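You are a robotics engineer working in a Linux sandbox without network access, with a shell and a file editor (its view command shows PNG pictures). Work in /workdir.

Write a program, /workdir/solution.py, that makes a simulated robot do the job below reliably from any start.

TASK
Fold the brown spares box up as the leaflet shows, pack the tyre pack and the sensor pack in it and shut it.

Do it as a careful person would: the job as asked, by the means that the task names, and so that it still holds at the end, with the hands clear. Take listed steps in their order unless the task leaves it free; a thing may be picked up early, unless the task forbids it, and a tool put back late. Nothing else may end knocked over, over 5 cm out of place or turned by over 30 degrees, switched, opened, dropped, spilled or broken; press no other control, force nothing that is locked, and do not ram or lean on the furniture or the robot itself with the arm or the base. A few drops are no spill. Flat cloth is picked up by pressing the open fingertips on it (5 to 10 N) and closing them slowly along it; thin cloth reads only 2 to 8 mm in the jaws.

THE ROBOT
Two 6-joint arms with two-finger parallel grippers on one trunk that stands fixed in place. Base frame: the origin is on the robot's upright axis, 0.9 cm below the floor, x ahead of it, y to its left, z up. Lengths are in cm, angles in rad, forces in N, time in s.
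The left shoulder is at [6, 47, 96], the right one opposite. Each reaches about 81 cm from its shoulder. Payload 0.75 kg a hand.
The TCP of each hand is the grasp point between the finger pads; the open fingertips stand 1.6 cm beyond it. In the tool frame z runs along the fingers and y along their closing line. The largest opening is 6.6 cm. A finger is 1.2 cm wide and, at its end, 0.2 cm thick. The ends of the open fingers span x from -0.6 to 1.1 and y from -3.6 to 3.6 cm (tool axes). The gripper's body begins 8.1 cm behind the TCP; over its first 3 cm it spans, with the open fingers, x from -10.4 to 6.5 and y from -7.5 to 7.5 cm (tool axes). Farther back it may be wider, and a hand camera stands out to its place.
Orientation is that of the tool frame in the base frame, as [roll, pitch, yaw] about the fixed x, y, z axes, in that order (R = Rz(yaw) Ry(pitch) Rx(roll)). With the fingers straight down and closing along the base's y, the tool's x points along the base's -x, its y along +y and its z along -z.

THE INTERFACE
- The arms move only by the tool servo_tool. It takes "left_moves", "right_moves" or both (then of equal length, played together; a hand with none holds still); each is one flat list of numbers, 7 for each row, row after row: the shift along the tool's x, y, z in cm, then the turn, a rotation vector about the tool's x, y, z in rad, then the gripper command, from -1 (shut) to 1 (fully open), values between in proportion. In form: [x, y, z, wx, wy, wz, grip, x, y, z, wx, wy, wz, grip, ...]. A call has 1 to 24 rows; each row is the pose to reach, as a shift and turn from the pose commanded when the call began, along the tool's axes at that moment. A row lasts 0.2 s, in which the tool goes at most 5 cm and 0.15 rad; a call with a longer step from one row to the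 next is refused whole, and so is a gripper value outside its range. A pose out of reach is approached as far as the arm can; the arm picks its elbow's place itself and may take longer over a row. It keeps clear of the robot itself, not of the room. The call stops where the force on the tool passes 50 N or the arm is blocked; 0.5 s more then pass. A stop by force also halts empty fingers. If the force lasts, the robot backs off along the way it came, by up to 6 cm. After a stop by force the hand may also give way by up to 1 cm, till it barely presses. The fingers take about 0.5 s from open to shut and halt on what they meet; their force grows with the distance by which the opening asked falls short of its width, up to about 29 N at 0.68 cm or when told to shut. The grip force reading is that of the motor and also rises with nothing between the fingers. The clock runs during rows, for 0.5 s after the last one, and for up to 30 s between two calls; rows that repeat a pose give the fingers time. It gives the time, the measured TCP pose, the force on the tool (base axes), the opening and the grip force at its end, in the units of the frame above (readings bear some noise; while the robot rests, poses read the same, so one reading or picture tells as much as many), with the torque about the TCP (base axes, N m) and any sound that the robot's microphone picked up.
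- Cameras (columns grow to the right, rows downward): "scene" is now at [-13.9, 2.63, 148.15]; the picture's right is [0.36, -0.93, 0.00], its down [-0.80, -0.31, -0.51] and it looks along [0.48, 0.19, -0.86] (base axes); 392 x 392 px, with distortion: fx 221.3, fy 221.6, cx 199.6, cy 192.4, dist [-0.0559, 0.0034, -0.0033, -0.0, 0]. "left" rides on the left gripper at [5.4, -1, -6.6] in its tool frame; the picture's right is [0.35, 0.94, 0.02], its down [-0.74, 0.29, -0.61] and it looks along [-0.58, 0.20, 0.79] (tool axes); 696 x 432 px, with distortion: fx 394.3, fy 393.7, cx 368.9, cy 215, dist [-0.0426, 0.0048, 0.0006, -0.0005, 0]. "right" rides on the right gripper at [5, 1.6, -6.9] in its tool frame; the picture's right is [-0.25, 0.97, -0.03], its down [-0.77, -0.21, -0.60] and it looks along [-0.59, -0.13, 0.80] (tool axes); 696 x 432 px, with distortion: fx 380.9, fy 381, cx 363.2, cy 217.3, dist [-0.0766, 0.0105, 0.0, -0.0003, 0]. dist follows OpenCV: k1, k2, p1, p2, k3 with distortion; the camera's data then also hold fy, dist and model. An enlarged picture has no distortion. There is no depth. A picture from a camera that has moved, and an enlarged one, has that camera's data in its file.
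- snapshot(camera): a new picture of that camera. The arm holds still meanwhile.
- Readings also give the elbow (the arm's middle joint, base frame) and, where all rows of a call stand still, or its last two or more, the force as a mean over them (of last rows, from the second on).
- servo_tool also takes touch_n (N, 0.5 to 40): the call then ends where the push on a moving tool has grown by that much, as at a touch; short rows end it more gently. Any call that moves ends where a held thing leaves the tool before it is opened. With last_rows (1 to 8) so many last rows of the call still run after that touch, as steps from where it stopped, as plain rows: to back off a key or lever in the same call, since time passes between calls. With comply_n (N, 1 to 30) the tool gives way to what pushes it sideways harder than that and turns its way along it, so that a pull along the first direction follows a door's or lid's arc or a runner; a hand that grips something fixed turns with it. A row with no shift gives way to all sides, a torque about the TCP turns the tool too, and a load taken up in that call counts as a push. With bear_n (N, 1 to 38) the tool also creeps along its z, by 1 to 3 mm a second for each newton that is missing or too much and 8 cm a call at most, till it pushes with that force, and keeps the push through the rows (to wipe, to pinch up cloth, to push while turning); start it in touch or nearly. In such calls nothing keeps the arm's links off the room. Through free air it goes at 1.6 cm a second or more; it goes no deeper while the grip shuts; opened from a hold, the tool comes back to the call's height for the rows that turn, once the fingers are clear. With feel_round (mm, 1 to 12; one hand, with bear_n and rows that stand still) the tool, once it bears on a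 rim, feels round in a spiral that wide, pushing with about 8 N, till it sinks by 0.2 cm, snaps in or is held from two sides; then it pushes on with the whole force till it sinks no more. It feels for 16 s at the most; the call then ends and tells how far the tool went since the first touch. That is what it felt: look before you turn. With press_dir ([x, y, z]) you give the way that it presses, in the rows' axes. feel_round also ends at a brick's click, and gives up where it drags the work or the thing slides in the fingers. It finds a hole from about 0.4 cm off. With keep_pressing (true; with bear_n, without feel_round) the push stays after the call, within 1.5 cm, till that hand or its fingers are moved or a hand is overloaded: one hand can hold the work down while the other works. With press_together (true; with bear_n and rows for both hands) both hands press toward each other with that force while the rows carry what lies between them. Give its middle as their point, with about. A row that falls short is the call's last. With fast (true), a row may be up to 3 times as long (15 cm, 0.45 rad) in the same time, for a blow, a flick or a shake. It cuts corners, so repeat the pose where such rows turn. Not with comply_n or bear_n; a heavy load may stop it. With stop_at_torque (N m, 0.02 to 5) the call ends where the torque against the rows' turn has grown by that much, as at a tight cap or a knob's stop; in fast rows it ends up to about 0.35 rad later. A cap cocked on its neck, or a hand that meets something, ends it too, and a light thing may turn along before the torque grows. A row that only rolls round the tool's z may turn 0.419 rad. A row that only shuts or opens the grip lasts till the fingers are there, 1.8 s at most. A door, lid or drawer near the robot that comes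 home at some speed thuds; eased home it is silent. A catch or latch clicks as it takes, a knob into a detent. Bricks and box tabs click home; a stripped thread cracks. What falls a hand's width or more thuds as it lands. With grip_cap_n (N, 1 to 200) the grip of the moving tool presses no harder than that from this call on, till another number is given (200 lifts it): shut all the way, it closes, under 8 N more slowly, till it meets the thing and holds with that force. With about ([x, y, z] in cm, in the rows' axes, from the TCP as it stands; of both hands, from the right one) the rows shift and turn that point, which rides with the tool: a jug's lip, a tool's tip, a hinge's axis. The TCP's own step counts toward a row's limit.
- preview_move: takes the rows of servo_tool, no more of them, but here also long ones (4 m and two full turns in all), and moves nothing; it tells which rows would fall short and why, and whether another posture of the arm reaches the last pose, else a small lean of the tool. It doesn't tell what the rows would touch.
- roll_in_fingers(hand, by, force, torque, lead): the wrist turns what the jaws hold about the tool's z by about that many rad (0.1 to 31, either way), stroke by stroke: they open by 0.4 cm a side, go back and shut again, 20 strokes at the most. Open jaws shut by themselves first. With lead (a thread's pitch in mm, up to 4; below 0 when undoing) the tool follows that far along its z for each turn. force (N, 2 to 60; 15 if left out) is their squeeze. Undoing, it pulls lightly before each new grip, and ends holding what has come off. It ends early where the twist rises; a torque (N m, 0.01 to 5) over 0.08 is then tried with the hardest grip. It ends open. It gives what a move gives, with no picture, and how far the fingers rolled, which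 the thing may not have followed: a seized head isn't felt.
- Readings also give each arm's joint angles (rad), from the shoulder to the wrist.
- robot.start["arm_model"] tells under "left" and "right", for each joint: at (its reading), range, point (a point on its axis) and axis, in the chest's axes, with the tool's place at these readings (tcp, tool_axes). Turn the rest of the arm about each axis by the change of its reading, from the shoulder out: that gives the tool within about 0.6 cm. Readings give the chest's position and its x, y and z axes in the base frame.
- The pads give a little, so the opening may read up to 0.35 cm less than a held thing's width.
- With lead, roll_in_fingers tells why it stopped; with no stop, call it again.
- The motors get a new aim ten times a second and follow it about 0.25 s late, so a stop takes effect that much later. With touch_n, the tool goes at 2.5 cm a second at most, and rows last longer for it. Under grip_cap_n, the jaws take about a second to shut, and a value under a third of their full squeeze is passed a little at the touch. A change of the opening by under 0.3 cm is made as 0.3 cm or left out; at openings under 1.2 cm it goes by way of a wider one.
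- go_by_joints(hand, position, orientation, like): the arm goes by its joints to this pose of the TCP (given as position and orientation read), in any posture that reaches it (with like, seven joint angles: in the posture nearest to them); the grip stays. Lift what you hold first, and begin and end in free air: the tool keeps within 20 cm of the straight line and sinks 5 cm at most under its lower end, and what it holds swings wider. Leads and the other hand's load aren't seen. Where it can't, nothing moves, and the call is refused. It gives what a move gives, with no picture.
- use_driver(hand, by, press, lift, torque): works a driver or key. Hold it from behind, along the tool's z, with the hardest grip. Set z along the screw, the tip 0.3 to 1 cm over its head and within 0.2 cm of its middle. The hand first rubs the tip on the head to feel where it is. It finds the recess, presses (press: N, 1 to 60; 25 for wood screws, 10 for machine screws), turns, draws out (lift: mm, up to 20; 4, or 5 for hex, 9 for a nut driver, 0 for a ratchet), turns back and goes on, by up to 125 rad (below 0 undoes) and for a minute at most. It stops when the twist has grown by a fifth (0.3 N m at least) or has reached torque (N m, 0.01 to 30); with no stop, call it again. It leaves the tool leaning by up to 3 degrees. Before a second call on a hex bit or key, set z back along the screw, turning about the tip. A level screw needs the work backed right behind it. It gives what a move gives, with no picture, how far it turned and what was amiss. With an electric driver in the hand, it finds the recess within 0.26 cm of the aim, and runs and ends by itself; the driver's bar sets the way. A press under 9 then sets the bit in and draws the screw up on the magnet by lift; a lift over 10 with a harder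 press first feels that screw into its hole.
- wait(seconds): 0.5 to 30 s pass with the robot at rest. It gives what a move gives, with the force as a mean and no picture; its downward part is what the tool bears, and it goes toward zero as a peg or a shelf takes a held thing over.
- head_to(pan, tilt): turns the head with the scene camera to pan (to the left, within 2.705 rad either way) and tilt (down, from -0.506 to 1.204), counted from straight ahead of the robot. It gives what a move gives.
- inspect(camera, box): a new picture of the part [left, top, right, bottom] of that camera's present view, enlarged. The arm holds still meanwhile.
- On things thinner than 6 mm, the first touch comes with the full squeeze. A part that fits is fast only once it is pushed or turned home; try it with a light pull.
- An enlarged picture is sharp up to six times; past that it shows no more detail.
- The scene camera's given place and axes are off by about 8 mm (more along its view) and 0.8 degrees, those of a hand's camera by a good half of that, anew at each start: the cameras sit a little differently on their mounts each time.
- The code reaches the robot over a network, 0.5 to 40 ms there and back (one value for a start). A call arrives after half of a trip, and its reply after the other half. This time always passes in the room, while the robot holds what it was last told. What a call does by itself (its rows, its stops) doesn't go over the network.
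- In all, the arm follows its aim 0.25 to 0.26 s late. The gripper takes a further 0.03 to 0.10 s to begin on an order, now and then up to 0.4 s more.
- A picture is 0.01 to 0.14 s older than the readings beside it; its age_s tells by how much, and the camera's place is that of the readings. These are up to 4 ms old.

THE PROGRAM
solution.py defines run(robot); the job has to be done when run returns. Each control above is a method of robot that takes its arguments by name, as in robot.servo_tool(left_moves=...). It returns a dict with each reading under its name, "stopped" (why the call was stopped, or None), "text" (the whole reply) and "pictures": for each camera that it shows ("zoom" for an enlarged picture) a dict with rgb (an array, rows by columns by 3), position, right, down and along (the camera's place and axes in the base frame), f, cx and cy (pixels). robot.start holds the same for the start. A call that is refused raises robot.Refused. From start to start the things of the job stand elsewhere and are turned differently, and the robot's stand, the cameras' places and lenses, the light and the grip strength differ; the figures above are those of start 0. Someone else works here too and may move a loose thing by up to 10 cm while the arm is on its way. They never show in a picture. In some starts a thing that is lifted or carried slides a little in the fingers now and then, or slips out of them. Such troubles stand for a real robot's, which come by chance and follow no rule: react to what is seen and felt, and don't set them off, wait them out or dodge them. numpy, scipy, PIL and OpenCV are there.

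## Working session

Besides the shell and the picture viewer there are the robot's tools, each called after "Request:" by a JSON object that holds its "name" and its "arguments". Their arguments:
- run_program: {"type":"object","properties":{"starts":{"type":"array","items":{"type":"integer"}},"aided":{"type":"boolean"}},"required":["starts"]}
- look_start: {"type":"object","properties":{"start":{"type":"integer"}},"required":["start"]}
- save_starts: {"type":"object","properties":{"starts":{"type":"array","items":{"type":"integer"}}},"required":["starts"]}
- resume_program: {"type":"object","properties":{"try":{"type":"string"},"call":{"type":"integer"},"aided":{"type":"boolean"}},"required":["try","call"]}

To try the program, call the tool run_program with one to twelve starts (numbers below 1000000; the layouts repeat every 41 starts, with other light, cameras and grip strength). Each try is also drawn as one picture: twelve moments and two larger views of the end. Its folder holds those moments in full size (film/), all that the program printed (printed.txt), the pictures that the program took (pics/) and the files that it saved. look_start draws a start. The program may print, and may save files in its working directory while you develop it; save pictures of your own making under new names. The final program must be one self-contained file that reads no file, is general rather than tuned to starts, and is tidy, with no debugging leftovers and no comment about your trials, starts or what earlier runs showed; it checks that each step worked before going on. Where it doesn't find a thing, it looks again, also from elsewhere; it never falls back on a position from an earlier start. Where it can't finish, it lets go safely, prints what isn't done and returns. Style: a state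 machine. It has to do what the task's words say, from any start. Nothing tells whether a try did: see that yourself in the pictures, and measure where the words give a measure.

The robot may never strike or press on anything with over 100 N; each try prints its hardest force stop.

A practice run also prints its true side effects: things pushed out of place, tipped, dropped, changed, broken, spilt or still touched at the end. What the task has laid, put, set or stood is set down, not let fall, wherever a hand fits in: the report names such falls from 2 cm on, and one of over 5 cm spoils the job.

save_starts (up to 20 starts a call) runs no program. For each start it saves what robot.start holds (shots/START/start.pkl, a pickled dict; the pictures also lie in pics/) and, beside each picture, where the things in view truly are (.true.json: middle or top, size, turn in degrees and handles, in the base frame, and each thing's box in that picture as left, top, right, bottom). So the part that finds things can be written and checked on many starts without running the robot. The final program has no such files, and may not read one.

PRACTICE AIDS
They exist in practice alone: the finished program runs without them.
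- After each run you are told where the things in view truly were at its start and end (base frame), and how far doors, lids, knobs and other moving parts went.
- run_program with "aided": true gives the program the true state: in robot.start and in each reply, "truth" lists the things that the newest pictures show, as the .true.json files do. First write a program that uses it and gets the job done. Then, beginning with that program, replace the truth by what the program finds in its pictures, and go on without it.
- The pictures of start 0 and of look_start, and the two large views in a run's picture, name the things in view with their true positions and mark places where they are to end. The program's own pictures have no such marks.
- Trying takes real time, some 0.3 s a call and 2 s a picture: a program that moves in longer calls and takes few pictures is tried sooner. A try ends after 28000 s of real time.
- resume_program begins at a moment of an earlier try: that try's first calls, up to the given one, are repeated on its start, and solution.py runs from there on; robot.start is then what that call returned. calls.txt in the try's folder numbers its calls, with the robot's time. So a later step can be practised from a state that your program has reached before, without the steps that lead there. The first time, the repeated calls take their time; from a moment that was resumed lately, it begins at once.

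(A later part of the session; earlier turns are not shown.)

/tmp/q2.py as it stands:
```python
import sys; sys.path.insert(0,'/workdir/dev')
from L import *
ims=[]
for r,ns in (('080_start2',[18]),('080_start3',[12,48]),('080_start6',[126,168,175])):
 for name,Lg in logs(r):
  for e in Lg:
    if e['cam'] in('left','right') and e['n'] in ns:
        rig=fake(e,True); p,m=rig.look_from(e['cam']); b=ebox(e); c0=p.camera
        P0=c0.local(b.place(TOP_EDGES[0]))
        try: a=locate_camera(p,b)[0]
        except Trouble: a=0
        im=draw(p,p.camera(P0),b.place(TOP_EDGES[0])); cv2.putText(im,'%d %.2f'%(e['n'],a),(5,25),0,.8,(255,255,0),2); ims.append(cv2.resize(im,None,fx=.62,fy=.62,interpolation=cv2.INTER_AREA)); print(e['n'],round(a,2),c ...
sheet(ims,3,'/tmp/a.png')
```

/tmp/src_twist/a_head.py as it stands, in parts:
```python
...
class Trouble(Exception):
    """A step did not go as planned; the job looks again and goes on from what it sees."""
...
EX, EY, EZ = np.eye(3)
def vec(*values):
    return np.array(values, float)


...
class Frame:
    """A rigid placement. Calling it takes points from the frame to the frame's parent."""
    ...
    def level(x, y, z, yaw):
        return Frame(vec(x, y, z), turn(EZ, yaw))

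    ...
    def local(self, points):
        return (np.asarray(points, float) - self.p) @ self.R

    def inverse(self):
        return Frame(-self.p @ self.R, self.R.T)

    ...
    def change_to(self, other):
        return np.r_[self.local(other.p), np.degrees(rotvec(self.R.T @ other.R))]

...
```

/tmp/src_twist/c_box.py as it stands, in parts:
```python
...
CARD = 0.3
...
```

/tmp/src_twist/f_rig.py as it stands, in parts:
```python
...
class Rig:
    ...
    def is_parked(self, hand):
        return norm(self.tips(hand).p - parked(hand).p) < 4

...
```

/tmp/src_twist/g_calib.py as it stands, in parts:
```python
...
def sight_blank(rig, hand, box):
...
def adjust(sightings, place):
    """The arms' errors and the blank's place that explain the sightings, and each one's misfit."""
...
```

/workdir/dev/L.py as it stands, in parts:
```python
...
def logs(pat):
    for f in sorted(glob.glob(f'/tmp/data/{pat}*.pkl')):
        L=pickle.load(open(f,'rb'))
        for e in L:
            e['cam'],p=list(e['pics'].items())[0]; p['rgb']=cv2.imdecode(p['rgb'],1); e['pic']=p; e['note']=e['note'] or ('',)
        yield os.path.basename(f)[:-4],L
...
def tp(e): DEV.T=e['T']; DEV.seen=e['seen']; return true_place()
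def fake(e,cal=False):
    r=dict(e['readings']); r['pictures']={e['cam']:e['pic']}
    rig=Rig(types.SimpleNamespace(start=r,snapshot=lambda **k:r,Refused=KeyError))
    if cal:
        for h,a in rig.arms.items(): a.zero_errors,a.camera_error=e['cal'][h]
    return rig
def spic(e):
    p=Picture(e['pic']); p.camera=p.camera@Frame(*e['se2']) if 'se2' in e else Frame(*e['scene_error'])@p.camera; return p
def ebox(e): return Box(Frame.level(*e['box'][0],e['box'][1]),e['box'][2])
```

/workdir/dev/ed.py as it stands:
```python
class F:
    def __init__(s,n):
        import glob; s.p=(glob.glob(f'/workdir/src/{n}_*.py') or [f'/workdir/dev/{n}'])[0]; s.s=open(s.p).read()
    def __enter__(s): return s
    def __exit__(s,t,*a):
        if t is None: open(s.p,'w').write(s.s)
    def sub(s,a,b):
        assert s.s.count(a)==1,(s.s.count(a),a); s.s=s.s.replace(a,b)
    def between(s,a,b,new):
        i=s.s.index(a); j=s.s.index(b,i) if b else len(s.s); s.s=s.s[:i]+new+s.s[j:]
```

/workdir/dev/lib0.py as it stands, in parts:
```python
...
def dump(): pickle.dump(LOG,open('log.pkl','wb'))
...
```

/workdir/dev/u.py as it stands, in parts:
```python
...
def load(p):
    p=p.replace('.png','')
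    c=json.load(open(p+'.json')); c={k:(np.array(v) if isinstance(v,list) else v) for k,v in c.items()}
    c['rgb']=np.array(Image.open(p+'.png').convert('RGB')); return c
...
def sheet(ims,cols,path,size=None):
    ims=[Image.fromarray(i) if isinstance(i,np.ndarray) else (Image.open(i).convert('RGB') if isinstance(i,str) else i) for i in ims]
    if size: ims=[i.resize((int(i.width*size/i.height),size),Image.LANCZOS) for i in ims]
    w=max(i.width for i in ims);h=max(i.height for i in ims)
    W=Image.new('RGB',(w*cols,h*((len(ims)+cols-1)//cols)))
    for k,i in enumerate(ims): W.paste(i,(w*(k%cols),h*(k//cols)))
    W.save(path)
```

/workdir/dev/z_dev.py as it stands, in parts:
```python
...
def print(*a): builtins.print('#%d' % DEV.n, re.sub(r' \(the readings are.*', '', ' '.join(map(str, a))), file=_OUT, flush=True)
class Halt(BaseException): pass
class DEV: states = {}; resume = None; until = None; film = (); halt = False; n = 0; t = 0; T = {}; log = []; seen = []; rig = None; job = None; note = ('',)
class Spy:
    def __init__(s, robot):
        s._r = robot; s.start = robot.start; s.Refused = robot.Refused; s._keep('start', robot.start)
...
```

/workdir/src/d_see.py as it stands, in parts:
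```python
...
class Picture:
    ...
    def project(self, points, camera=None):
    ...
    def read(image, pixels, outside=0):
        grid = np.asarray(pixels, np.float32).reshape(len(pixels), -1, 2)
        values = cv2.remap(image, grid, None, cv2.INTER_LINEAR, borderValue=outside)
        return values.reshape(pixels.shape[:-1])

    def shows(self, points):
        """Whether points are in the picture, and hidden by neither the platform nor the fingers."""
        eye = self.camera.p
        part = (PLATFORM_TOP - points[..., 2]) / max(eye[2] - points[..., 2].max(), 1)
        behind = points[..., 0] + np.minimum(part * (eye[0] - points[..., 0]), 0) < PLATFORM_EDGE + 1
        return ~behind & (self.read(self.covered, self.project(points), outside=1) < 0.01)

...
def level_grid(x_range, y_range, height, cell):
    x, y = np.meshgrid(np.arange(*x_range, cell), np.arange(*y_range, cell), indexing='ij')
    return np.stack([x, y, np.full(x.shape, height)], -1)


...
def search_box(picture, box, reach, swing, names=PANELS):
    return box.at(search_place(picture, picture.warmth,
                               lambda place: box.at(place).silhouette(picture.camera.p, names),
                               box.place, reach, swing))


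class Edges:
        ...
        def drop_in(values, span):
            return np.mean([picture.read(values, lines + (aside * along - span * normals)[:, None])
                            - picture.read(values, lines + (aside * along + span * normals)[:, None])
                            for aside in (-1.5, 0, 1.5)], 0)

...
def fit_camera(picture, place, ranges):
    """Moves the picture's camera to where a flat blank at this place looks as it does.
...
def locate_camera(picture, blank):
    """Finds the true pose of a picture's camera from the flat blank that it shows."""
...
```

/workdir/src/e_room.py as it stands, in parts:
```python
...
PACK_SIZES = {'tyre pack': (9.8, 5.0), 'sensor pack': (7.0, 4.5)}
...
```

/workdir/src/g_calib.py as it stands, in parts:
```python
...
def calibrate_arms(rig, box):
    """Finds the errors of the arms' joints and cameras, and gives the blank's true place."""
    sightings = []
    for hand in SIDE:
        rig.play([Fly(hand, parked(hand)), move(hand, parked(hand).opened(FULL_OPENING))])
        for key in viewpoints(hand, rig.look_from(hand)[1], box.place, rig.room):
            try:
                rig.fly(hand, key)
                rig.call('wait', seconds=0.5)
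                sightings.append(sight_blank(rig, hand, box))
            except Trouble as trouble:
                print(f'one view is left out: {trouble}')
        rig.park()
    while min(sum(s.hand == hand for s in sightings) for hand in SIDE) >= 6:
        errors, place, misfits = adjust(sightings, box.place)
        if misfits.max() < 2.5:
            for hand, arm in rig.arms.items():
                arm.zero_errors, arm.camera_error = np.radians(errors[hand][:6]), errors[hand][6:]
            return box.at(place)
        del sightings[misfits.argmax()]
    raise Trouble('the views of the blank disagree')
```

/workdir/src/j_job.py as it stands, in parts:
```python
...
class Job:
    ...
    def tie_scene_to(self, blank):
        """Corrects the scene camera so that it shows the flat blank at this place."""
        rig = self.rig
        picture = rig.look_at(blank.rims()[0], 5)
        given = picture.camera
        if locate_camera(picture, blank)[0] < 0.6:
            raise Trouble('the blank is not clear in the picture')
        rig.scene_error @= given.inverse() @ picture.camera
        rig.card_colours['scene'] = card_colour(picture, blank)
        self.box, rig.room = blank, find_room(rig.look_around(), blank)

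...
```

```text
start 52: the program ran to its end; ended at 104 s after 85 calls; force stops 0; side effects: none; picture: runs/082_start52/film.png
truly, at the start (base frame, cm): brown spares box middle [37.3, 11.6, 74.1], turned 26.0 degrees; tyre pack middle [38.8, -24.8, 74.9], turned 79.0 degrees; brown spares box inside top [37.3, 11.7, 74.3], turned 26.0 degrees; sensor pack middle [53.3, -13.0, 74.9], turned -177.0 degrees; brown spares box left side middle [27.2, 6.6, 74.1], turned to -0.0 degrees (shut 90.0, open 0.0); brown spares box back wall middle [32.3, 21.7, 74.1], turned to -0.0 degrees (shut 90.0, open 0.0); brown spares box left back ear middle [22.2, 16.7, 74.1], turned to 0.0 degrees (shut 90.0, open 0.0); brown spares box left front ear middle [32.2, -3.5, 74.1], turned to -0.0 degrees (shut 90.0, open 0.0); brown spares box front wall middle [42.3, 1.4, 74.1], turned to -0.0 degrees (shut 90.0, open 0.0); brown spares box right side middle [47.5, 16.6, 74.1], turned to 0.0 degrees (shut 90.0, open 0.0); brown spares box inner wall middle [45.0, -3.9, 74.1], turned to -0.0 degrees (shut 90.0, open 0.0); brown spares box wall top middle [43.7, -1.3, 74.1], turned to -0.0 degrees (shut 90.0, open 0.0); brown spares box right back ear middle [42.5, 26.6, 74.1], turned to 0.0 degrees (shut 90.0, open 0.0); brown spares box lid middle [27.6, 31.4, 74.1], turned to 0.0 degrees (shut 90.0, open 0.0); brown spares box right front ear middle [52.4, 6.5, 74.1], turned to -0.0 degrees (shut 90.0, open 0.0); brown spares box right lid wing middle [36.6, 36.3, 74.1], turned to 0.0 degrees (shut 90.0, open 0.0)
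truly, at the end (base frame, cm): brown spares box middle [37.3, 11.6, 74.1], turned 26.0 degrees; tyre pack middle [38.8, -24.8, 74.9], turned 79.0 degrees; brown spares box inside top [37.3, 11.7, 74.3], turned 26.0 degrees; sensor pack middle [53.3, -13.0, 74.9], turned -177.0 degrees; brown spares box lid flap middle [23.0, 40.7, 74.1], turned to 0.0 degrees (shut 90.0, open 0.0); brown spares box right lid wing middle [36.6, 36.3, 74.1], turned to 0.0 degrees (shut 90.0, open 0.0); brown spares box lid middle [27.6, 31.4, 74.1], turned to 0.0 degrees (shut 90.0, open 0.0); brown spares box right back ear middle [42.5, 26.6, 74.1], turned to 0.0 degrees (shut 90.0, open 0.0); brown spares box back wall middle [32.3, 21.7, 74.1], turned to -0.0 degrees (shut 90.0, open 0.0); brown spares box left back ear middle [22.2, 16.7, 74.1], turned to 0.0 degrees (shut 90.0, open 0.0)
truly, parts that move: brown spares box left side turns from 90 (shut) to 0 (open) degrees: -0 at the start, -0 to -0 on the way, -0 at the end; brown spares box back wall turns from 90 (shut) to 0 (open) degrees: -0 at the start, -0 to -0 on the way, -0 at the end; brown spares box left back ear turns from 90 (shut) to 0 (open) degrees: 0 at the start, 0 to 0 on the way, 0 at the end; brown spares box left front ear turns from 90 (shut) to 0 (open) degrees: -0 at the start, -0 to -0 on the way, -0 at the end; brown spares box front wall turns from 90 (shut) to 0 (open) degrees: -0 at the start, -0 to -0 on the way, -0 at the end; brown spares box right side turns from 90 (shut) to 0 (open) degrees: 0 at the start, 0 to 0 on the way, 0 at the end; brown spares box inner wall turns from 90 (shut) to 0 (open) degrees: -0 at the start, -0 to -0 on the way, -0 at the end; brown spares box wall top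 turns from 90 (shut) to 0 (open) degrees: -0 at the start, -0 to -0 on the way, -0 at the end

start 53: the program ran to its end; ended at 113 s after 107 calls; force stops 0; side effects: none; picture: runs/082_start53/film.png
truly, at the start (base frame, cm): brown spares box middle [49.3, 21.4, 73.3], turned -15.0 degrees; tyre pack middle [47.6, -21.9, 74.0], turned 15.0 degrees; brown spares box inside top [49.3, 21.6, 73.4], turned -15.0 degrees; sensor pack middle [34.5, -0.1, 74.0], turned 176.0 degrees; brown spares box left side middle [38.3, 24.3, 73.3], turned to -0.0 degrees (shut 90.0, open 0.0); brown spares box left front ear middle [35.4, 13.5, 73.3], turned to -0.0 degrees (shut 90.0, open 0.0); brown spares box inner wall middle [44.8, 4.7, 73.3], turned to -0.0 degrees (shut 90.0, open 0.0); brown spares box wall top middle [45.6, 7.6, 73.3], turned to -0.0 degrees (shut 90.0, open 0.0); brown spares box front wall middle [46.3, 10.5, 73.3], turned to -0.0 degrees (shut 90.0, open 0.0); brown spares box left back ear middle [41.3, 35.2, 73.3], turned to 0.0 degrees (shut 90.0, open 0.0); brown spares box back wall middle [52.2, 32.4, 73.3], turned to -0.0 degrees (shut 90.0, open 0.0); brown spares box right front ear middle [57.3, 7.6, 73.3], turned to -0.0 degrees (shut 90.0, open 0.0); brown spares box right side middle [60.2, 18.5, 73.3], turned to -0.0 degrees (shut 90.0, open 0.0); brown spares box left lid wing middle [45.2, 45.8, 73.3], turned to 0.0 degrees (shut 90.0, open 0.0); brown spares box right back ear middle [63.1, 29.4, 73.3], turned to 0.0 degrees (shut 90.0, open 0.0); brown spares box lid middle [55.0, 42.8, 73.3], turned to 0.0 degrees (shut 90.0, open 0.0)
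truly, at the end (base frame, cm): brown spares box middle [49.3, 21.4, 73.3], turned -15.0 degrees; tyre pack middle [47.6, -21.9, 74.0], turned 15.0 degrees; brown spares box inside top [49.3, 21.6, 73.4], turned -15.0 degrees; sensor pack middle [34.5, -0.1, 74.0], turned 176.0 degrees; brown spares box left lid wing middle [45.2, 45.8, 73.3], turned to 0.0 degrees (shut 90.0, open 0.0); brown spares box left back ear middle [41.3, 35.2, 73.3], turned to 0.0 degrees (shut 90.0, open 0.0); brown spares box lid middle [55.0, 42.8, 73.3], turned to 0.0 degrees (shut 90.0, open 0.0); brown spares box left side middle [38.3, 24.3, 73.3], turned to -0.0 degrees (shut 90.0, open 0.0); brown spares box lid flap middle [57.6, 52.8, 73.3], turned to 0.0 degrees (shut 90.0, open 0.0); brown spares box back wall middle [52.2, 32.4, 73.3], turned to -0.0 degrees (shut 90.0, open 0.0); brown spares box right lid wing middle [65.0, 40.5, 73.3], turned to 0.0 degrees (shut 90.0, open 0.0)
truly, parts that move: brown spares box left side turns from 90 (shut) to 0 (open) degrees: -0 at the start, -0 to -0 on the way, -0 at the end; brown spares box left front ear turns from 90 (shut) to 0 (open) degrees: -0 at the start, -0 to -0 on the way, -0 at the end; brown spares box inner wall turns from 90 (shut) to 0 (open) degrees: -0 at the start, -0 to -0 on the way, -0 at the end; brown spares box wall top turns from 90 (shut) to 0 (open) degrees: -0 at the start, -0 to -0 on the way, -0 at the end; brown spares box front wall turns from 90 (shut) to 0 (open) degrees: -0 at the start, -0 to -0 on the way, -0 at the end; brown spares box left back ear turns from 90 (shut) to 0 (open) degrees: 0 at the start, 0 to 0 on the way, 0 at the end; brown spares box back wall turns from 90 (shut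) to 0 (open) degrees: -0 at the start, -0 to -0 on the way, -0 at the end; brown spares box right front ear turns from 90 (shut) to 0 (open) degrees: -0 at the start, -0 to -0 on the way, -0 at the end

start 55: the program ran to its end; ended at 97 s after 83 calls; force stops 0; side effects: none; picture: runs/082_start55/film.png
truly, at the start (base frame, cm): brown spares box middle [35.5, 11.8, 73.5], turned -8.0 degrees; tyre pack middle [54.0, -3.7, 74.2], turned 147.0 degrees; brown spares box inside top [35.6, 11.9, 73.6], turned -8.0 degrees; sensor pack middle [29.5, -18.6, 74.2], turned -178.0 degrees; brown spares box left side middle [24.3, 13.4, 73.5], turned to -0.0 degrees (shut 90.0, open 0.0); brown spares box back wall middle [37.1, 23.0, 73.5], turned to -0.0 degrees (shut 90.0, open 0.0); brown spares box left back ear middle [25.9, 24.5, 73.5], turned to 0.0 degrees (shut 90.0, open 0.0); brown spares box front wall middle [34.0, 0.6, 73.5], turned to -0.0 degrees (shut 90.0, open 0.0); brown spares box right side middle [46.8, 10.2, 73.5], turned to -0.0 degrees (shut 90.0, open 0.0); brown spares box left front ear middle [22.8, 2.2, 73.5], turned to -0.0 degrees (shut 90.0, open 0.0); brown spares box inner wall middle [33.1, -5.3, 73.5], turned to -0.0 degrees (shut 90.0, open 0.0); brown spares box wall top middle [33.6, -2.4, 73.5], turned to -0.0 degrees (shut 90.0, open 0.0); brown spares box right back ear middle [48.3, 21.3, 73.5], turned to 0.0 degrees (shut 90.0, open 0.0); brown spares box lid middle [38.6, 33.7, 73.5], turned to 0.0 degrees (shut 90.0, open 0.0); brown spares box right front ear middle [45.2, -0.9, 73.5], turned to -0.0 degrees (shut 90.0, open 0.0); brown spares box left lid wing middle [28.5, 35.5, 73.5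], turned to 0.0 degrees (shut 90.0, open 0.0)
truly, at the end (base frame, cm): brown spares box middle [35.5, 11.8, 73.5], turned -8.0 degrees; tyre pack middle [54.0, -3.7, 74.2], turned 147.0 degrees; brown spares box inside top [35.6, 11.9, 73.6], turned -8.0 degrees; sensor pack middle [29.5, -18.6, 74.2], turned -178.0 degrees; brown spares box lid flap middle [40.1, 43.9, 73.5], turned to 0.0 degrees (shut 90.0, open 0.0); brown spares box left lid wing middle [28.5, 35.5, 73.5], turned to 0.0 degrees (shut 90.0, open 0.0); brown spares box lid middle [38.6, 33.7, 73.5], turned to 0.0 degrees (shut 90.0, open 0.0); brown spares box right lid wing middle [48.8, 32.6, 73.5], turned to 0.0 degrees (shut 90.0, open 0.0); brown spares box left back ear middle [25.9, 24.5, 73.5], turned to 0.0 degrees (shut 90.0, open 0.0); brown spares box back wall middle [37.1, 23.0, 73.5], turned to -0.0 degrees (shut 90.0, open 0.0); brown spares box right back ear middle [48.3, 21.3, 73.5], turned to 0.0 degrees (shut 90.0, open 0.0)
truly, parts that move: brown spares box left side turns from 90 (shut) to 0 (open) degrees: -0 at the start, -0 to -0 on the way, -0 at the end; brown spares box back wall turns from 90 (shut) to 0 (open) degrees: -0 at the start, -0 to -0 on the way, -0 at the end; brown spares box left back ear turns from 90 (shut) to 0 (open) degrees: 0 at the start, 0 to 0 on the way, 0 at the end; brown spares box front wall turns from 90 (shut) to 0 (open) degrees: -0 at the start, -0 to -0 on the way, -0 at the end; brown spares box right side turns from 90 (shut) to 0 (open) degrees: -0 at the start, -0 to -0 on the way, -0 at the end; brown spares box left front ear turns from 90 (shut) to 0 (open) degrees: -0 at the start, -0 to -0 on the way, -0 at the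 end; brown spares box inner wall turns from 90 (shut) to 0 (open) degrees: -0 at the start, -0 to -0 on the way, -0 at the end; brown spares box wall top turns from 90 (shut) to 0 (open) degrees: -0 at the start, -0 to -0 on the way, -0 at the end

start 56: the program ran to its end; ended at 106 s after 97 calls; force stops 0; side effects: none; picture: runs/082_start56/film.png
truly, at the start (base frame, cm): brown spares box middle [36.1, 11.3, 75.0], turned -2.0 degrees; tyre pack middle [46.7, -19.3, 75.7], turned 137.0 degrees; brown spares box inside top [36.1, 11.5, 75.2], turned -2.0 degrees; sensor pack middle [57.9, -11.5, 75.8], turned 85.0 degrees; brown spares box back wall middle [36.5, 22.6, 75.0], turned to -0.0 degrees (shut 90.0, open 0.0); brown spares box left back ear middle [25.2, 22.9, 75.0], turned to 0.0 degrees (shut 90.0, open 0.0); brown spares box right back ear middle [47.8, 22.2, 75.0], turned to 0.0 degrees (shut 90.0, open 0.0); brown spares box lid middle [36.8, 33.4, 75.0], turned to 0.0 degrees (shut 90.0, open 0.0); brown spares box inner wall middle [35.5, -6.0, 75.0], turned to -0.0 degrees (shut 90.0, open 0.0); brown spares box left side middle [24.8, 11.7, 75.0], turned to -0.0 degrees (shut 90.0, open 0.0); brown spares box right side middle [47.4, 10.9, 75.0], turned to -0.0 degrees (shut 90.0, open 0.0); brown spares box wall top middle [35.6, -3.0, 75.0], turned to -0.0 degrees (shut 90.0, open 0.0); brown spares box left lid wing middle [26.6, 34.1, 75.0], turned to 0.0 degrees (shut 90.0, open 0.0); brown spares box right lid wing middle [47.1, 33.4, 75.0], turned to 0.0 degrees (shut 90.0, open 0.0); brown spares box front wall middle [35.7, 0.0, 75.0], turned to -0.0 degrees (shut 90.0, open 0.0); brown spares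 box right front ear middle [47.0, -0.3, 75.0], turned to -0.0 degrees (shut 90.0, open 0.0)
truly, at the end (base frame, cm): brown spares box middle [36.1, 11.3, 75.0], turned -2.0 degrees; tyre pack middle [46.7, -19.3, 75.7], turned 137.0 degrees; brown spares box inside top [36.1, 11.5, 75.2], turned -2.0 degrees; sensor pack middle [57.9, -11.5, 75.8], turned 85.0 degrees; brown spares box lid flap middle [37.1, 43.7, 75.0], turned to 0.0 degrees (shut 90.0, open 0.0); brown spares box left lid wing middle [26.6, 34.1, 75.0], turned to 0.0 degrees (shut 90.0, open 0.0); brown spares box lid middle [36.8, 33.4, 75.0], turned to 0.0 degrees (shut 90.0, open 0.0); brown spares box right lid wing middle [47.1, 33.4, 75.0], turned to 0.0 degrees (shut 90.0, open 0.0); brown spares box left back ear middle [25.2, 22.9, 75.0], turned to 0.0 degrees (shut 90.0, open 0.0); brown spares box back wall middle [36.5, 22.6, 75.0], turned to -0.0 degrees (shut 90.0, open 0.0); brown spares box right back ear middle [47.8, 22.2, 75.0], turned to 0.0 degrees (shut 90.0, open 0.0)
truly, parts that move: brown spares box back wall turns from 90 (shut) to 0 (open) degrees: -0 at the start, -0 to -0 on the way, -0 at the end; brown spares box left back ear turns from 90 (shut) to 0 (open) degrees: 0 at the start, 0 to 0 on the way, 0 at the end; brown spares box right back ear turns from 90 (shut) to 0 (open) degrees: 0 at the start, 0 to 0 on the way, 0 at the end; brown spares box lid turns from 90 (shut) to 0 (open) degrees: 0 at the start, 0 to 0 on the way, 0 at the end; brown spares box inner wall turns from 90 (shut) to 0 (open) degrees: -0 at the start, -0 to -0 on the way, -0 at the end; brown spares box left side turns from 90 (shut) to 0 (open) degrees: -0 at the start, -0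 to -0 on the way, -0 at the end; brown spares box right side turns from 90 (shut) to 0 (open) degrees: -0 at the start, -0 to -0 on the way, -0 at the end; brown spares box wall top turns from 90 (shut) to 0 (open) degrees: -0 at the start, -0 to -0 on the way, -0 at the end

start 57: the program ran to its end; ended at 98 s after 94 calls; force stops 0; side effects: none; picture: runs/082_start57/film.png
truly, at the start (base frame, cm): brown spares box middle [31.4, 7.1, 73.5], turned 5.0 degrees; tyre pack middle [24.4, -21.5, 74.2], turned 13.0 degrees; brown spares box inside top [31.4, 7.3, 73.6], turned 5.0 degrees; sensor pack middle [49.6, -15.2, 74.3], turned 137.0 degrees; brown spares box inner wall middle [33.0, -10.1, 73.5], turned to -0.0 degrees (shut 90.0, open 0.0); brown spares box wall top middle [32.8, -7.2, 73.5], turned to -0.0 degrees (shut 90.0, open 0.0); brown spares box right front ear middle [43.7, -3.1, 73.5], turned to -0.0 degrees (shut 90.0, open 0.0); brown spares box front wall middle [32.5, -4.2, 73.5], turned to -0.0 degrees (shut 90.0, open 0.0); brown spares box right side middle [42.7, 8.1, 73.5], turned to -0.0 degrees (shut 90.0, open 0.0); brown spares box back wall middle [30.4, 18.4, 73.5], turned to -0.0 degrees (shut 90.0, open 0.0); brown spares box right back ear middle [41.7, 19.4, 73.5], turned to 0.0 degrees (shut 90.0, open 0.0); brown spares box left side middle [20.2, 6.1, 73.5], turned to -0.0 degrees (shut 90.0, open 0.0); brown spares box left front ear middle [21.2, -5.1, 73.5], turned to -0.0 degrees (shut 90.0, open 0.0); brown spares box lid middle [29.4, 29.1, 73.5], turned to 0.0 degrees (shut 90.0, open 0.0); brown spares box right lid wing middle [39.6, 30.4, 73.5], turned to 0.0 degrees (shut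 90.0, open 0.0); spares box leaflet middle [65.9, 17.7, 86.6], turned -90.0 degrees
truly, at the end (base frame, cm): brown spares box middle [31.4, 7.1, 73.5], turned 5.0 degrees; tyre pack middle [24.4, -21.5, 74.2], turned 13.0 degrees; brown spares box inside top [31.4, 7.3, 73.6], turned 5.0 degrees; sensor pack middle [49.6, -15.2, 74.3], turned 137.0 degrees; brown spares box lid flap middle [28.4, 39.4, 73.5], turned to 0.0 degrees (shut 90.0, open 0.0); brown spares box lid middle [29.4, 29.1, 73.5], turned to 0.0 degrees (shut 90.0, open 0.0); brown spares box right lid wing middle [39.6, 30.4, 73.5], turned to 0.0 degrees (shut 90.0, open 0.0); brown spares box left lid wing middle [19.1, 28.5, 73.5], turned to 0.0 degrees (shut 90.0, open 0.0); brown spares box back wall middle [30.4, 18.4, 73.5], turned to -0.0 degrees (shut 90.0, open 0.0); brown spares box right back ear middle [41.7, 19.4, 73.5], turned to 0.0 degrees (shut 90.0, open 0.0); brown spares box left back ear middle [19.1, 17.3, 73.5], turned to 0.0 degrees (shut 90.0, open 0.0)
truly, parts that move: brown spares box inner wall turns from 90 (shut) to 0 (open) degrees: -0 at the start, -0 to -0 on the way, -0 at the end; brown spares box wall top turns from 90 (shut) to 0 (open) degrees: -0 at the start, -0 to -0 on the way, -0 at the end; brown spares box right front ear turns from 90 (shut) to 0 (open) degrees: -0 at the start, -0 to -0 on the way, -0 at the end; brown spares box front wall turns from 90 (shut) to 0 (open) degrees: -0 at the start, -0 to -0 on the way, -0 at the end; brown spares box right side turns from 90 (shut) to 0 (open) degrees: -0 at the start, -0 to -0 on the way, -0 at the end; brown spares box back wall turns from 90 (shut) to 0 (open) degrees: -0 at the start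, -0 to -0 on the way, -0 at the end; brown spares box right back ear turns from 90 (shut) to 0 (open) degrees: 0 at the start, 0 to 0 on the way, 0 at the end; brown spares box left side turns from 90 (shut) to 0 (open) degrees: -0 at the start, -0 to -0 on the way, -0 at the end

start 60: the program ran to its end; ended at 96 s after 85 calls; force stops 0; side effects: none; picture: runs/082_start60/film.png
truly, at the start (base frame, cm): brown spares box middle [31.2, 11.1, 73.9], turned 5.0 degrees; tyre pack middle [43.9, -13.5, 74.6], turned -33.0 degrees; brown spares box inside top [31.2, 11.3, 74.0], turned 5.0 degrees; sensor pack middle [33.2, -37.3, 74.6], turned 112.0 degrees; brown spares box right side middle [42.5, 12.0, 73.9], turned to -0.0 degrees (shut 90.0, open 0.0); brown spares box back wall middle [30.3, 22.4, 73.9], turned to -0.0 degrees (shut 90.0, open 0.0); brown spares box front wall middle [32.1, -0.2, 73.9], turned to -0.0 degrees (shut 90.0, open 0.0); brown spares box right back ear middle [41.6, 23.2, 73.9], turned to 0.0 degrees (shut 90.0, open 0.0); brown spares box left side middle [20.0, 10.2, 73.9], turned to -0.0 degrees (shut 90.0, open 0.0); brown spares box right front ear middle [43.4, 0.8, 73.9], turned to -0.0 degrees (shut 90.0, open 0.0); brown spares box wall top middle [32.4, -3.2, 73.9], turned to -0.0 degrees (shut 90.0, open 0.0); brown spares box inner wall middle [32.6, -6.1, 73.9], turned to -0.0 degrees (shut 90.0, open 0.0); brown spares box left front ear middle [20.9, -1.0, 73.9], turned to -0.0 degrees (shut 90.0, open 0.0); brown spares box lid middle [29.5, 33.1, 73.9], turned to 0.0 degrees (shut 90.0, open 0.0); brown spares box right lid wing middle [39.7, 34.3, 73.9], turned to 0.0 degrees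 (shut 90.0, open 0.0); spares box leaflet middle [66.0, 15.6, 87.0], turned -68.0 degrees
truly, at the end (base frame, cm): brown spares box middle [31.2, 11.1, 73.9], turned 5.0 degrees; tyre pack middle [43.9, -13.5, 74.6], turned -33.0 degrees; brown spares box inside top [31.2, 11.3, 74.0], turned 5.0 degrees; sensor pack middle [33.2, -37.3, 74.6], turned 112.0 degrees; brown spares box lid flap middle [28.7, 43.4, 73.9], turned to 0.0 degrees (shut 90.0, open 0.0); brown spares box lid middle [29.5, 33.1, 73.9], turned to 0.0 degrees (shut 90.0, open 0.0); brown spares box right lid wing middle [39.7, 34.3, 73.9], turned to 0.0 degrees (shut 90.0, open 0.0); brown spares box back wall middle [30.3, 22.4, 73.9], turned to -0.0 degrees (shut 90.0, open 0.0); brown spares box right back ear middle [41.6, 23.2, 73.9], turned to 0.0 degrees (shut 90.0, open 0.0)
truly, parts that move: brown spares box right side turns from 90 (shut) to 0 (open) degrees: -0 at the start, -0 to -0 on the way, -0 at the end; brown spares box back wall turns from 90 (shut) to 0 (open) degrees: -0 at the start, -0 to -0 on the way, -0 at the end; brown spares box front wall turns from 90 (shut) to 0 (open) degrees: -0 at the start, -0 to -0 on the way, -0 at the end; brown spares box right back ear turns from 90 (shut) to 0 (open) degrees: 0 at the start, 0 to 0 on the way, 0 at the end; brown spares box left side turns from 90 (shut) to 0 (open) degrees: -0 at the start, -0 to -0 on the way, -0 at the end; brown spares box right front ear turns from 90 (shut) to 0 (open) degrees: -0 at the start, -0 to -0 on the way, -0 at the end; brown spares box wall top turns from 90 (shut) to 0 (open) degrees: -0 at the start, -0 to -0 on the way, -0 at the end; brown spares box inner wall turns from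 90 (shut) to 0 (open) degrees: -0 at the start, -0 to -0 on the way, -0 at the end
```

```bash
cd /workdir; dev/o 12 | grep -v '^#[0-9]* sim' | sed 's/one view is left out: //; s/the blank is not clear in the picture/unclear/' | cut -c1-110 | tr '\n' ' ' | sed 's/== /\n/g'; echo; python3 - <<'E'
import pickle,glob,sys
sys.path.insert(0,'/workdir/dev')
from L import *
RM=pickle.load(open('/workdir/dev/rooms.pkl','rb'))
for f in sorted(glob.glob('/tmp/data/08[02]*.st')):
    S=pickle.load(open(f,'rb')); i=int(f.split('start')[1][:-3])
    if not S: continue
    d=pickle.loads(S[min(S)]); L_=Frame(*d['room'][2]); b=Frame(*d['box'][0]); t=d['T'].get('spares box leaflet'); off=Frame(*d['off'])
    RM[i%41]=(b.p,b.yaw,d['room'][1],L_.p,L_.yaw,RM[i%41][5])
    print(i,t and (L_.local(off(t['centre'])).round(1),round(L_.yaw-t['yaw']-90)),[(n[0],(Frame(*p[0]).p-off(d['T'][n]['centre']))[:2].round(1).tolist(),round((Frame(*p[0]).yaw-d['T'][n]['yaw']+90)%180-90),(p[1]-d['T'][n]['size'][:2]).round(1).tolist()) for n,p in d['packs'].items()])
pickle.dump(RM,open('/workdir/dev/rooms.pkl','wb'))
E
```

```text
082_start41 #59 unclear #69 unclear #79 cal [-0.05  0.25 -0.03  0.67] #79 leaflet [67. 21.] 10 #84 at 38.0 28.1 23 > clear t[38. -7.] 
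082_start43 #79 cal [-0.37 -0.25  0.23  0.02] #79 leaflet [51. 25.] 4 #84 at 30.5 18.5 6 > clear t[48. -9.] 
082_start46 #77 cal [-0.45  0.03  0.13  0.12] #77 leaflet [66. 22.] 24 #82 at 37.8 27.8 14 > clear s[48. -4.] 
082_start48 #65 unclear #82 cal [0.2  0.43 0.1  0.55] #82 leaflet [53. 23.] 16 #87 at 35.5 15.9 11 > clear t[ 35. -19.] 
082_start49 #49 unclear #58 unclear #74 unclear #82 cal [-0.43 -0.15  0.02  0.25] #82 leaflet [57.  4.] -14 #87 at 35.2 9.8 -29 > clear t[ 33. -25.] 
082_start51 #22 refused left [ 1.44 -0.09  2.55 -1.43  0.72 -0.43] [ 1.06 -0.02  2.38  0.15  0.83 -0.15] #22 go_by_joints was refused: it found no way there; nothing moved #54 unclear #61 unclear #64 unclear #74 unclear #75 calibrate: the views of the blank disagree #76     
082_start52 #80 cal [ 0.04 -0.52  0.07 -0.68] #80 leaflet [58. 22.] 6 #85 at 37.6 11.1 25 > clear t[ 38. -25.] 
082_start53 #21 unclear #31 unclear #47 unclear #80 cal [-0.35 -0.06 -0.36  0.19] #80 leaflet [73. 19.] -12 #107 at 49.0 21.5 -15 > shift 40 -8 -6 
082_start55 #61 unclear #64 unclear #71 unclear #78 cal [-0.47 -0.33  0.07  0.34] #78 leaflet [57. 26.] -20 #83 at 35.1 11.5 -8 > clear s[ 29. -19.] 
082_start56 #15 unclear #27 unclear #81 cal [-0.36 -0.02  0.16  0.03] #81 leaflet [59. 30.] 6 #97 at 35.7 11.3 -2 > clear s[ 57. -11.] 
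082_start57 #47 unclear #65 unclear #78 cal [0.19 0.4  0.11 0.77] #78 leaflet [57. 19.] 0 #94 at 31.5 7.5 6 > clear s[ 50. -15.] 
082_start60 #31 unclear #80 cal [-0.45  0.44 -0.    0.98] #80 leaflet [57. 13.] 22 #85 at 30.8 11.5 5 > clear s[ 33. -37.] 
0 (array([ 8.7, -0.3, 13.3]), 2) [('s', [0.1, 0.1], 0, [-0.1, -0.0]), ('t', [-0.0, 0.0], 1, [-0.6, -0.5])]
2 (array([ 9. , -0.2, 13.2]), 0) [('s', [-0.1, 0.1], 0, [-0.1, -0.1]), ('t', [-0.2, -0.1], 0, [-0.2, -0.3])]
4 (array([ 8.6, -0.3, 13.3]), 1) [('s', [0.0, 0.2], -1, [-0.2, -0.2]), ('t', [-0.0, 0.1], 0, [-0.1, -0.3])]
5 (array([ 8.9,  0.1, 13.2]), 0) [('s', [-0.0, 0.1], 0, [-0.1, -0.3]), ('t', [-0.1, 0.1], -1, [-0.2, -0.3])]
6 (array([ 9.3, -0.3, 13.3]), 0) [('s', [-0.1, 0.1], 0, [-0.1, -0.2]), ('t', [-0.1, 0.1], 0, [-0.1, -0.2])]
41 (array([ 9. , -0.4, 13.3]), 2) [('t', [0.1, 0.1], 0, [-0.1, -0.1]), ('s', [0.1, 0.1], 0, [-0.1, -0.1])]
43 (array([ 9.4, -0.2, 13.2]), 0) [('t', [-0.3, -0.0], 0, [-0.2, -0.4]), ('s', [-0.1, 0.1], 0, [-0.1, -0.2])]
46 (array([ 8.7, -0.2, 13.2]), 0) [('t', [-0.1, 0.1], 0, [-0.1, -0.3]), ('s', [-0.1, 0.1], 0, [-0.1, -0.3])]
48 (array([ 8.7, -0.2, 13.3]), 0) [('t', [0.0, 0.1], 0, [-0.3, -0.1]), ('s', [-0.0, 0.1], 1, [-0.1, -0.0])]
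49 (array([ 9.1, -0.2, 13.3]), 0) [('t', [0.0, 0.0], 1, [-0.2, -0.3]), ('s', [0.1, -0.0], 1, [-0.1, -0.0])]
52 (array([ 9.3, -0.1, 13.3]), -2) [('t', [-0.1, 0.1], 0, [-0.2, -0.3]), ('s', [-0.2, 0.1], -1, [-0.2, -0.0])]
53 (array([ 9.3, -0.4, 13.3]), 0) []
55 (array([ 9.3, -0.4, 13.3]), 1) [('t', [-0.1, -0.1], 0, [-0.1, -0.1]), ('s', [-0.1, 0.1], 1, [-0.3, -0.1])]
56 (array([ 9.4, -0.2, 13.2]), -1) [('s', [-0.2, 0.1], 1, [-0.1, -0.3])]
57 (array([ 9.3, -0.2, 13.3]), 0) [('s', [-0.0, -0.0], 2, [-0.1, -0.2])]
60 (array([ 9.1, -0. , 13.3]), 0) [('t', [-0.1, 0.1], 1, [-0.3, -0.1]), ('s', [-0.1, 0.1], 0, [-0.2, -0.1])]
```

```bash
cd /workdir; sed -i "s/for r,ns in (.*/for r,ns in (('082_start51',[54,61,64,74]),('082_start55',[61,64,71]),('082_start49',[49,58,74]),('082_start53',[21,31])):/; s/fx=.62,fy=.62/fx=.55,fy=.55/; s/sheet(ims,3/sheet(ims,4/; s/; print(e\['n'\],round.*//" /tmp/q2.py; python3 /tmp/q2.py
```

```text
(no output)
```

View /tmp/a.png

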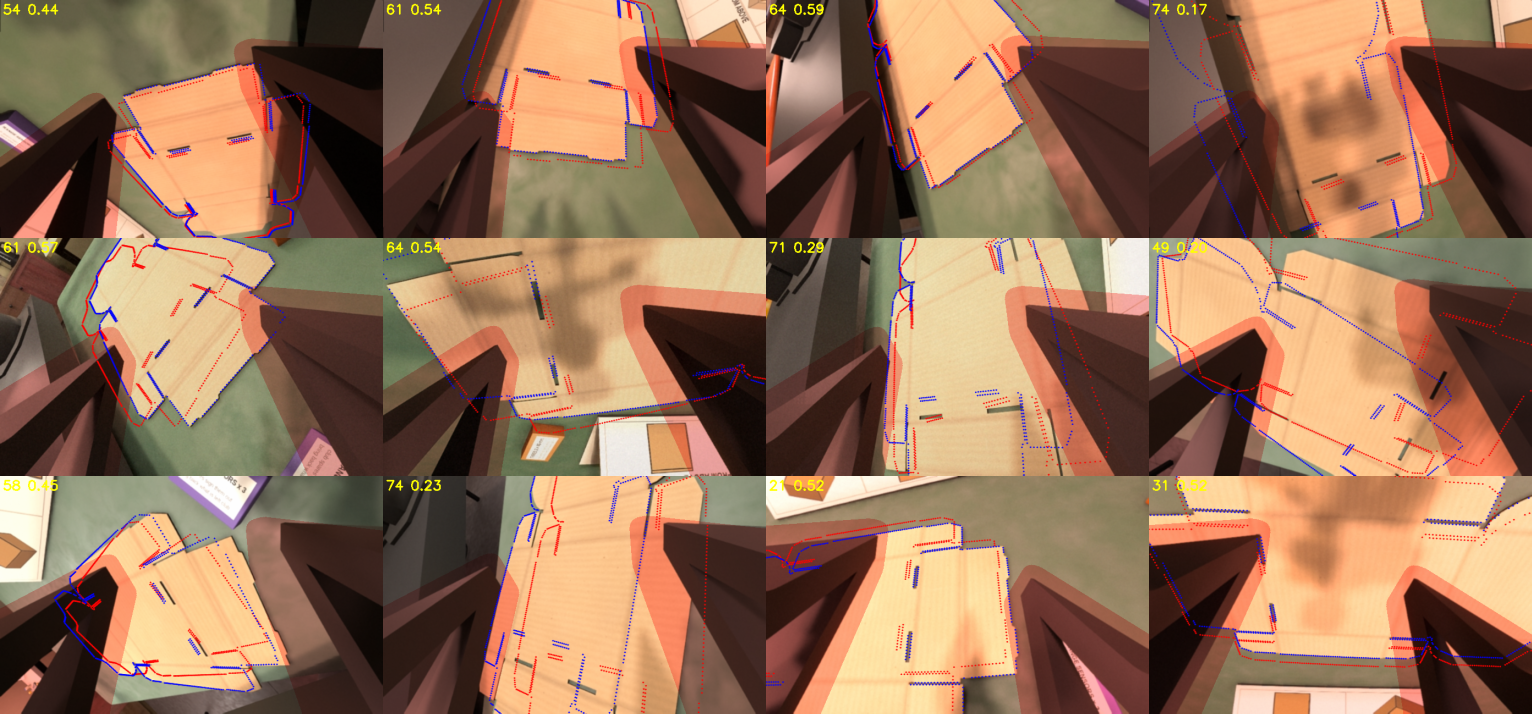

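```bash
cd /workdir; cat > /tmp/e.py <<'E'
import sys; sys.path.insert(0,'/workdir/dev')
from ed import F
with F('d') as f:
    f.sub("drop_in(picture.warmth, 6)) > 0.07\n","drop_in(picture.warmth, 6)) > 0.07\n        marked |= (drop > 0.15) & (within <= 10)\n")
    f.sub("    The step in warmth marks an edge, and the step in `image` tells its exact place.","    A step in warmth marks an edge, as does a big step in `image` close by. `image` tells its exact place.")
    f.between("    apparent = search_box(picture, blank, reach=8",None,'''    given, fits = picture.camera, []
    for lift, reach in ((0, 8), (0, 0), (-2.5, 6), (2.5, 6)):
        picture.camera = replace(given, p=given.p + lift * EZ)
        if reach:
            apparent = search_box(picture, blank, reach, swing=8)
            picture.camera = blank.place @ apparent.place.inverse() @ picture.camera
        with suppress(Trouble):
            fit_camera(picture, blank.place, (28, 18, 10))
            fits.append((*fit_camera(picture, blank.place, (6, 3, 2)), picture.camera))
            if fits[-1][0] > 0.9:
                break
    agreement, information, picture.camera = max(fits, key=lambda fit: fit[0], default=(0, None, given))
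    picture.agreement = agreement
    if agreement < 0.7:
        raise Trouble('the blank is not clear in the picture')
    return information


''')
    f.sub('''"""Finds the true pose of a picture's camera from the flat blank that it shows."""''','''"""Finds the true pose of a picture's camera from the flat blank, and gives the information on it."""''')
with F('g') as f:
    f.between("    agreement, information = locate_camera","    rig.card_colours[hand]","    information = locate_camera(picture, box)\n")
with F('j') as f:
    f.between("        if locate_camera(picture, blank)[0] < 0.6:","        rig.scene_error @=","        locate_camera(picture, blank)\n")
E
python3 /tmp/e.py; cat > dev/ca.py <<'E'
import sys; sys.path.insert(0,'/workdir/dev')
from L import *
for name,Lg in logs(sys.argv[1]):
  o=[]; S=[]; t0=time.time()
  for e in Lg:
    if e['n']>80: break
    if e['cam'] in('left','right') and e['note'][0]=='calibrate':
        rig=fake(e,True)
        if rig.is_parked(e['cam']): o.append('|'); continue
        b=ebox(e); lf=rig.look_from; P=[]
        def look(h): r=lf(h); P.append(r[0]); return r
        rig.look_from=look
        try: S.append(sight_blank(rig,e['cam'],b))
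        except Trouble: pass
        a=P[0].agreement; o.append('%.0f'%(100*a) if a<.9 else '.'); last=e
  err,pl,mis=adjust(S,b.place)
  print(name[-7:],' '.join(o).replace('. ','.'),np.sort(mis)[-3:],tp(last).change_to(pl)[[0,1,2,5]],'%.0fs'%(time.time()-t0),flush=True)
E
export OMP_NUM_THREADS=1; python3 dev/ca.py '082_start5' & (python3 dev/ca.py '082_start[46]'; python3 dev/ca.py 080_start3); wait
```

```text
start51 | .........| .......... [1.23 6.21 9.18] [-0.12  0.11  0.07  0.39] 4s
start41 | ..........| .......... [0.98 1.08 1.2 ] [-0.04  0.25 -0.04  0.69] 5s
start52 | 88 .........| .......... [1.32 1.38 1.44] [ 0.04 -0.51  0.07 -0.69] 4s
start43 | ..........| .86 ........ [1.15 1.31 2.04] [-0.4  -0.24  0.27 -0.04] 5s
start53 | ..........| .......... [1.63 1.85 1.98] [-0.3  -0.11 -0.27  0.26] 4s
start46 | ..........| ........90 . [0.88 0.99 1.24] [-0.45  0.03  0.12  0.12] 4s
start55 | ..........| .......... [1.14 1.18 1.19] [-0.44 -0.33 -0.01  0.37] 4s
start48 | ..........| .......... [0.94 1.08 1.19] [0.18 0.42 0.12 0.48] 4s
start56 | ..........| .......... [1.1  1.12 1.18] [-0.35 -0.03  0.14 -0.  ] 5s
start49 | ..........| .......... [1.11 1.22 1.27] [-0.39 -0.15 -0.07  0.28] 4s
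start60 | ..........| .......... [1.04 1.48 1.5 ] [-0.47  0.43  0.02  0.98] 4s
start57 | ..........| .......64 .. [1.43 1.45 1.68] [ 0.15  0.33 -0.02  0.8 ] 5s
_start3 | ..........| .......... [1.15 1.2  1.22] [-0.23 -0.72  0.03 -0.56] 4s
```

```bash
cd /workdir; sed -i 's/if agreement < 0.7:\n        raise Trouble(.the blank/X/' src/d_see.py; cat >> dev/ca.py <<'E'
  if len(sys.argv)>2:
    while mis.max()>2.5:
        print(mis.round(1)); del S[mis.argmax()]; err,pl,mis=adjust(S,b.place)
    print(mis.round(1))
E
python3 dev/ca.py 082_start51 1; cat > /tmp/q.py <<'E'
import sys; sys.path.insert(0,'/workdir/dev')
from L import *
ims=[]
for r in ('082_start53','082_start56','082_start57','082_start60','082_start49'):
 for name,Lg in logs(r):
  E=[e for e in Lg if e['note'][0]=='see_packs']; print(name,np.round(E[0]['cc']['scene'],2))
  for n in PACK_SIZES:
    e=E[0]; p=spic(e); x,y=p.project(vec(*e['T'][n]['centre'])).round().astype(int)
    im=np.pad(e['pic']['rgb'],((60,60),(60,60),(0,0)))[y:y+120,x:x+120]; ims.append(cv2.resize(im,None,fx=2.4,fy=2.4,interpolation=cv2.INTER_CUBIC))
print(p.rgb.shape)
sheet(ims[::2]+ims[1::2],5,'/tmp/a.png')
E
python3 /tmp/q.py
```

```text
start51 | .........| .......... [1.23 6.21 9.18] [-0.12  0.11  0.07  0.39] 5s
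[0.8 1.  0.5 0.7 0.4 0.4 0.7 0.4 0.5 0.4 0.7 6.2 0.9 0.7 0.7 1.1 9.2 1.2 0.9]
[0.8 1.1 0.5 0.6 0.5 0.5 0.7 0.3 0.5 0.6 0.6 5.8 0.8 0.7 0.8 1.  1.4 0.7]
[0.8 1.1 0.5 0.7 0.4 0.5 0.7 0.3 0.5 0.1 0.2 0.5 0.3 0.3 0.2 0.2 0.3]
082_start53 [ 0.12 -0.32]
082_start56 [ 0.18 -0.36]
082_start57 [ 0.12 -0.32]
082_start60 [ 0.12 -0.31]
082_start49 [ 0.24 -0.45]
(392, 392, 3)
```

View /tmp/a.png

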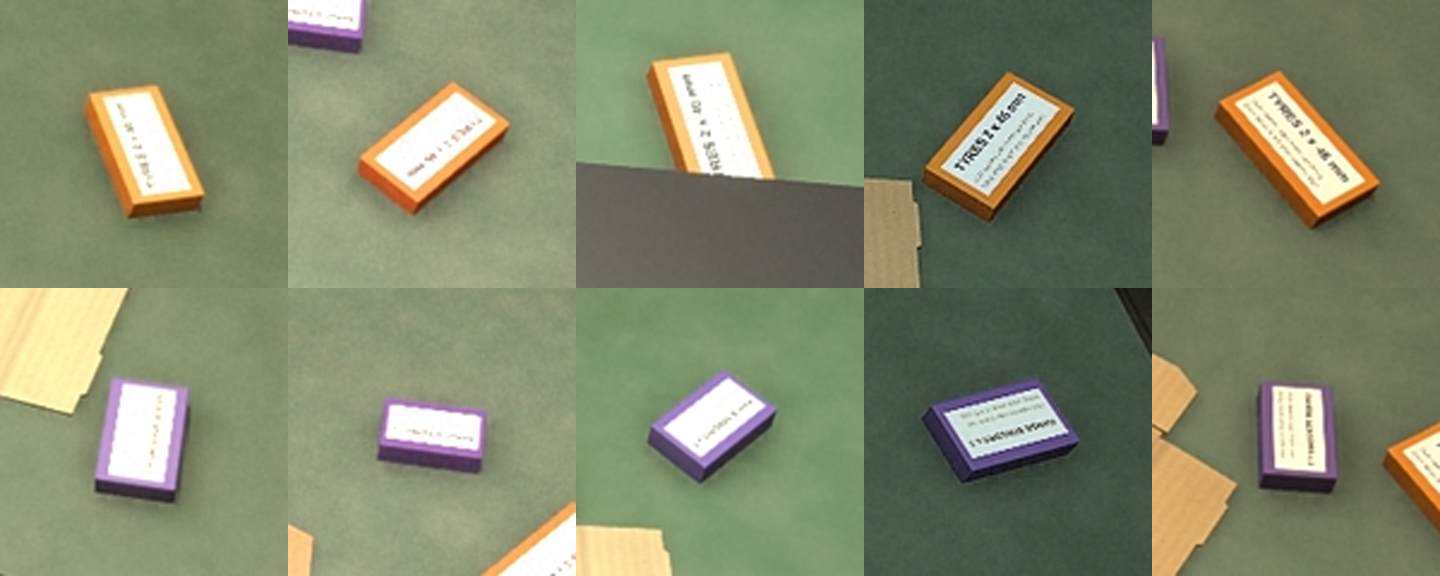

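```bash
cd /workdir; cat > /tmp/q.py <<'E'
import sys; sys.path.insert(0,'/workdir/dev')
from L import *
for name,Lg in logs('08[02]'):
  E=[e for e in Lg if e['note'][0]=='see_packs']
  if not E: continue
  e=E[0]; p=spic(e); b=ebox(e); off=b.place@tp(e).inverse(); cc=e['cc']['scene']; o=[]
  for n in PACK_SIZES:
    t=e['T'][n]; f=off@Frame.level(*t['centre'][:2],t['foot_top_z'][1],t['yaw']); a,c=t['size'][0]/2-.35,t['size'][1]/2-.3
    P=f([(x*a,s*c,0) for x in np.linspace(-1,1,15) for s in(-1,1)]); P=P[p.shows(P)]; px=p.project(P)
    o.append('%s %.2f %.2f R%.0f'%(n[0],np.percentile(p.read(p.redness,px),70)-cc[0],np.percentile(p.read(p.blueness,px),30 if n[0]=='t' else 70)-cc[1],np.median(p.read(p.rgb[...,0].copy(),px))))
  P=b.place(level_grid((-7,8),(-18,30),CARD,.3)); px=p.project(P[p.shows(P)]) if p.shows(P).any() else None
  if px is not None: o.append('card %.2f %.2f'%(np.percentile(p.read(p.redness,px),99)-cc[0],np.percentile(p.read(p.redness-p.blueness,px),99)-cc[0]+cc[1]))
  print(name[-2:],np.round(cc,2),*o,sep='  ')
E
python3 /tmp/q.py
```

```text
t0  [ 0.22 -0.41]  t 0.32 -0.20 R227  s 0.01 0.75 R112  card 0.02 0.03
t2  [ 0.18 -0.39]  t 0.30 -0.38 R209  s -0.04 0.65 R116  card 0.01 0.03
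t4  [ 0.33 -0.2 ]  t 0.32 -0.56 R226  s 0.01 0.66 R115  card 0.02 0.03
t5  [ 0.2  -0.39]  t 0.27 -0.50 R230  s 0.03 0.76 R128  card 0.01 0.04
t6  [ 0.19 -0.25]  t 0.24 -0.30 R203  s -0.02 0.58 R138  card 0.04 0.06
41  [ 0.24 -0.35]  t 0.26 -0.56 R240  s -0.01 0.76 R118  card 0.02 0.02
43  [ 0.27 -0.29]  t 0.20 -0.10 R186  s -0.07 0.57 R124  card 0.03 0.05
46  [ 0.3  -0.39]  t 0.28 -0.69 R227  s 0.03 0.78 R128  card 0.02 0.04
48  [ 0.12 -0.4 ]  t 0.37 -1.00 R197  s 0.06 0.95 R101  card -0.01 0.02
49  [ 0.24 -0.45]  t 0.20 -0.26 R201  s 0.02 0.71 R120  card 0.01 0.03
52  [ 0.18 -0.44]  t 0.37 -0.52 R184  s 0.04 0.75 R86  card 0.01 0.03
53  [ 0.12 -0.32]  t 0.14 -0.28 R245  s 0.10 0.62 R185  card 0.01 0.05
55  [ 0.18 -0.35]  t 0.28 -0.53 R203  s 0.08 0.66 R114  card 0.03 0.06
56  [ 0.18 -0.36]  t 0.20 -0.27 R248  s 0.12 0.73 R166  card 0.10 0.12
57  [ 0.12 -0.32]  t 0.07 -0.17 R230  s 0.09 0.72 R155  card 0.02 0.04
60  [ 0.12 -0.31]  t 0.28 -0.58 R190  s 0.05 0.79 R92  card 0.01 0.03
```

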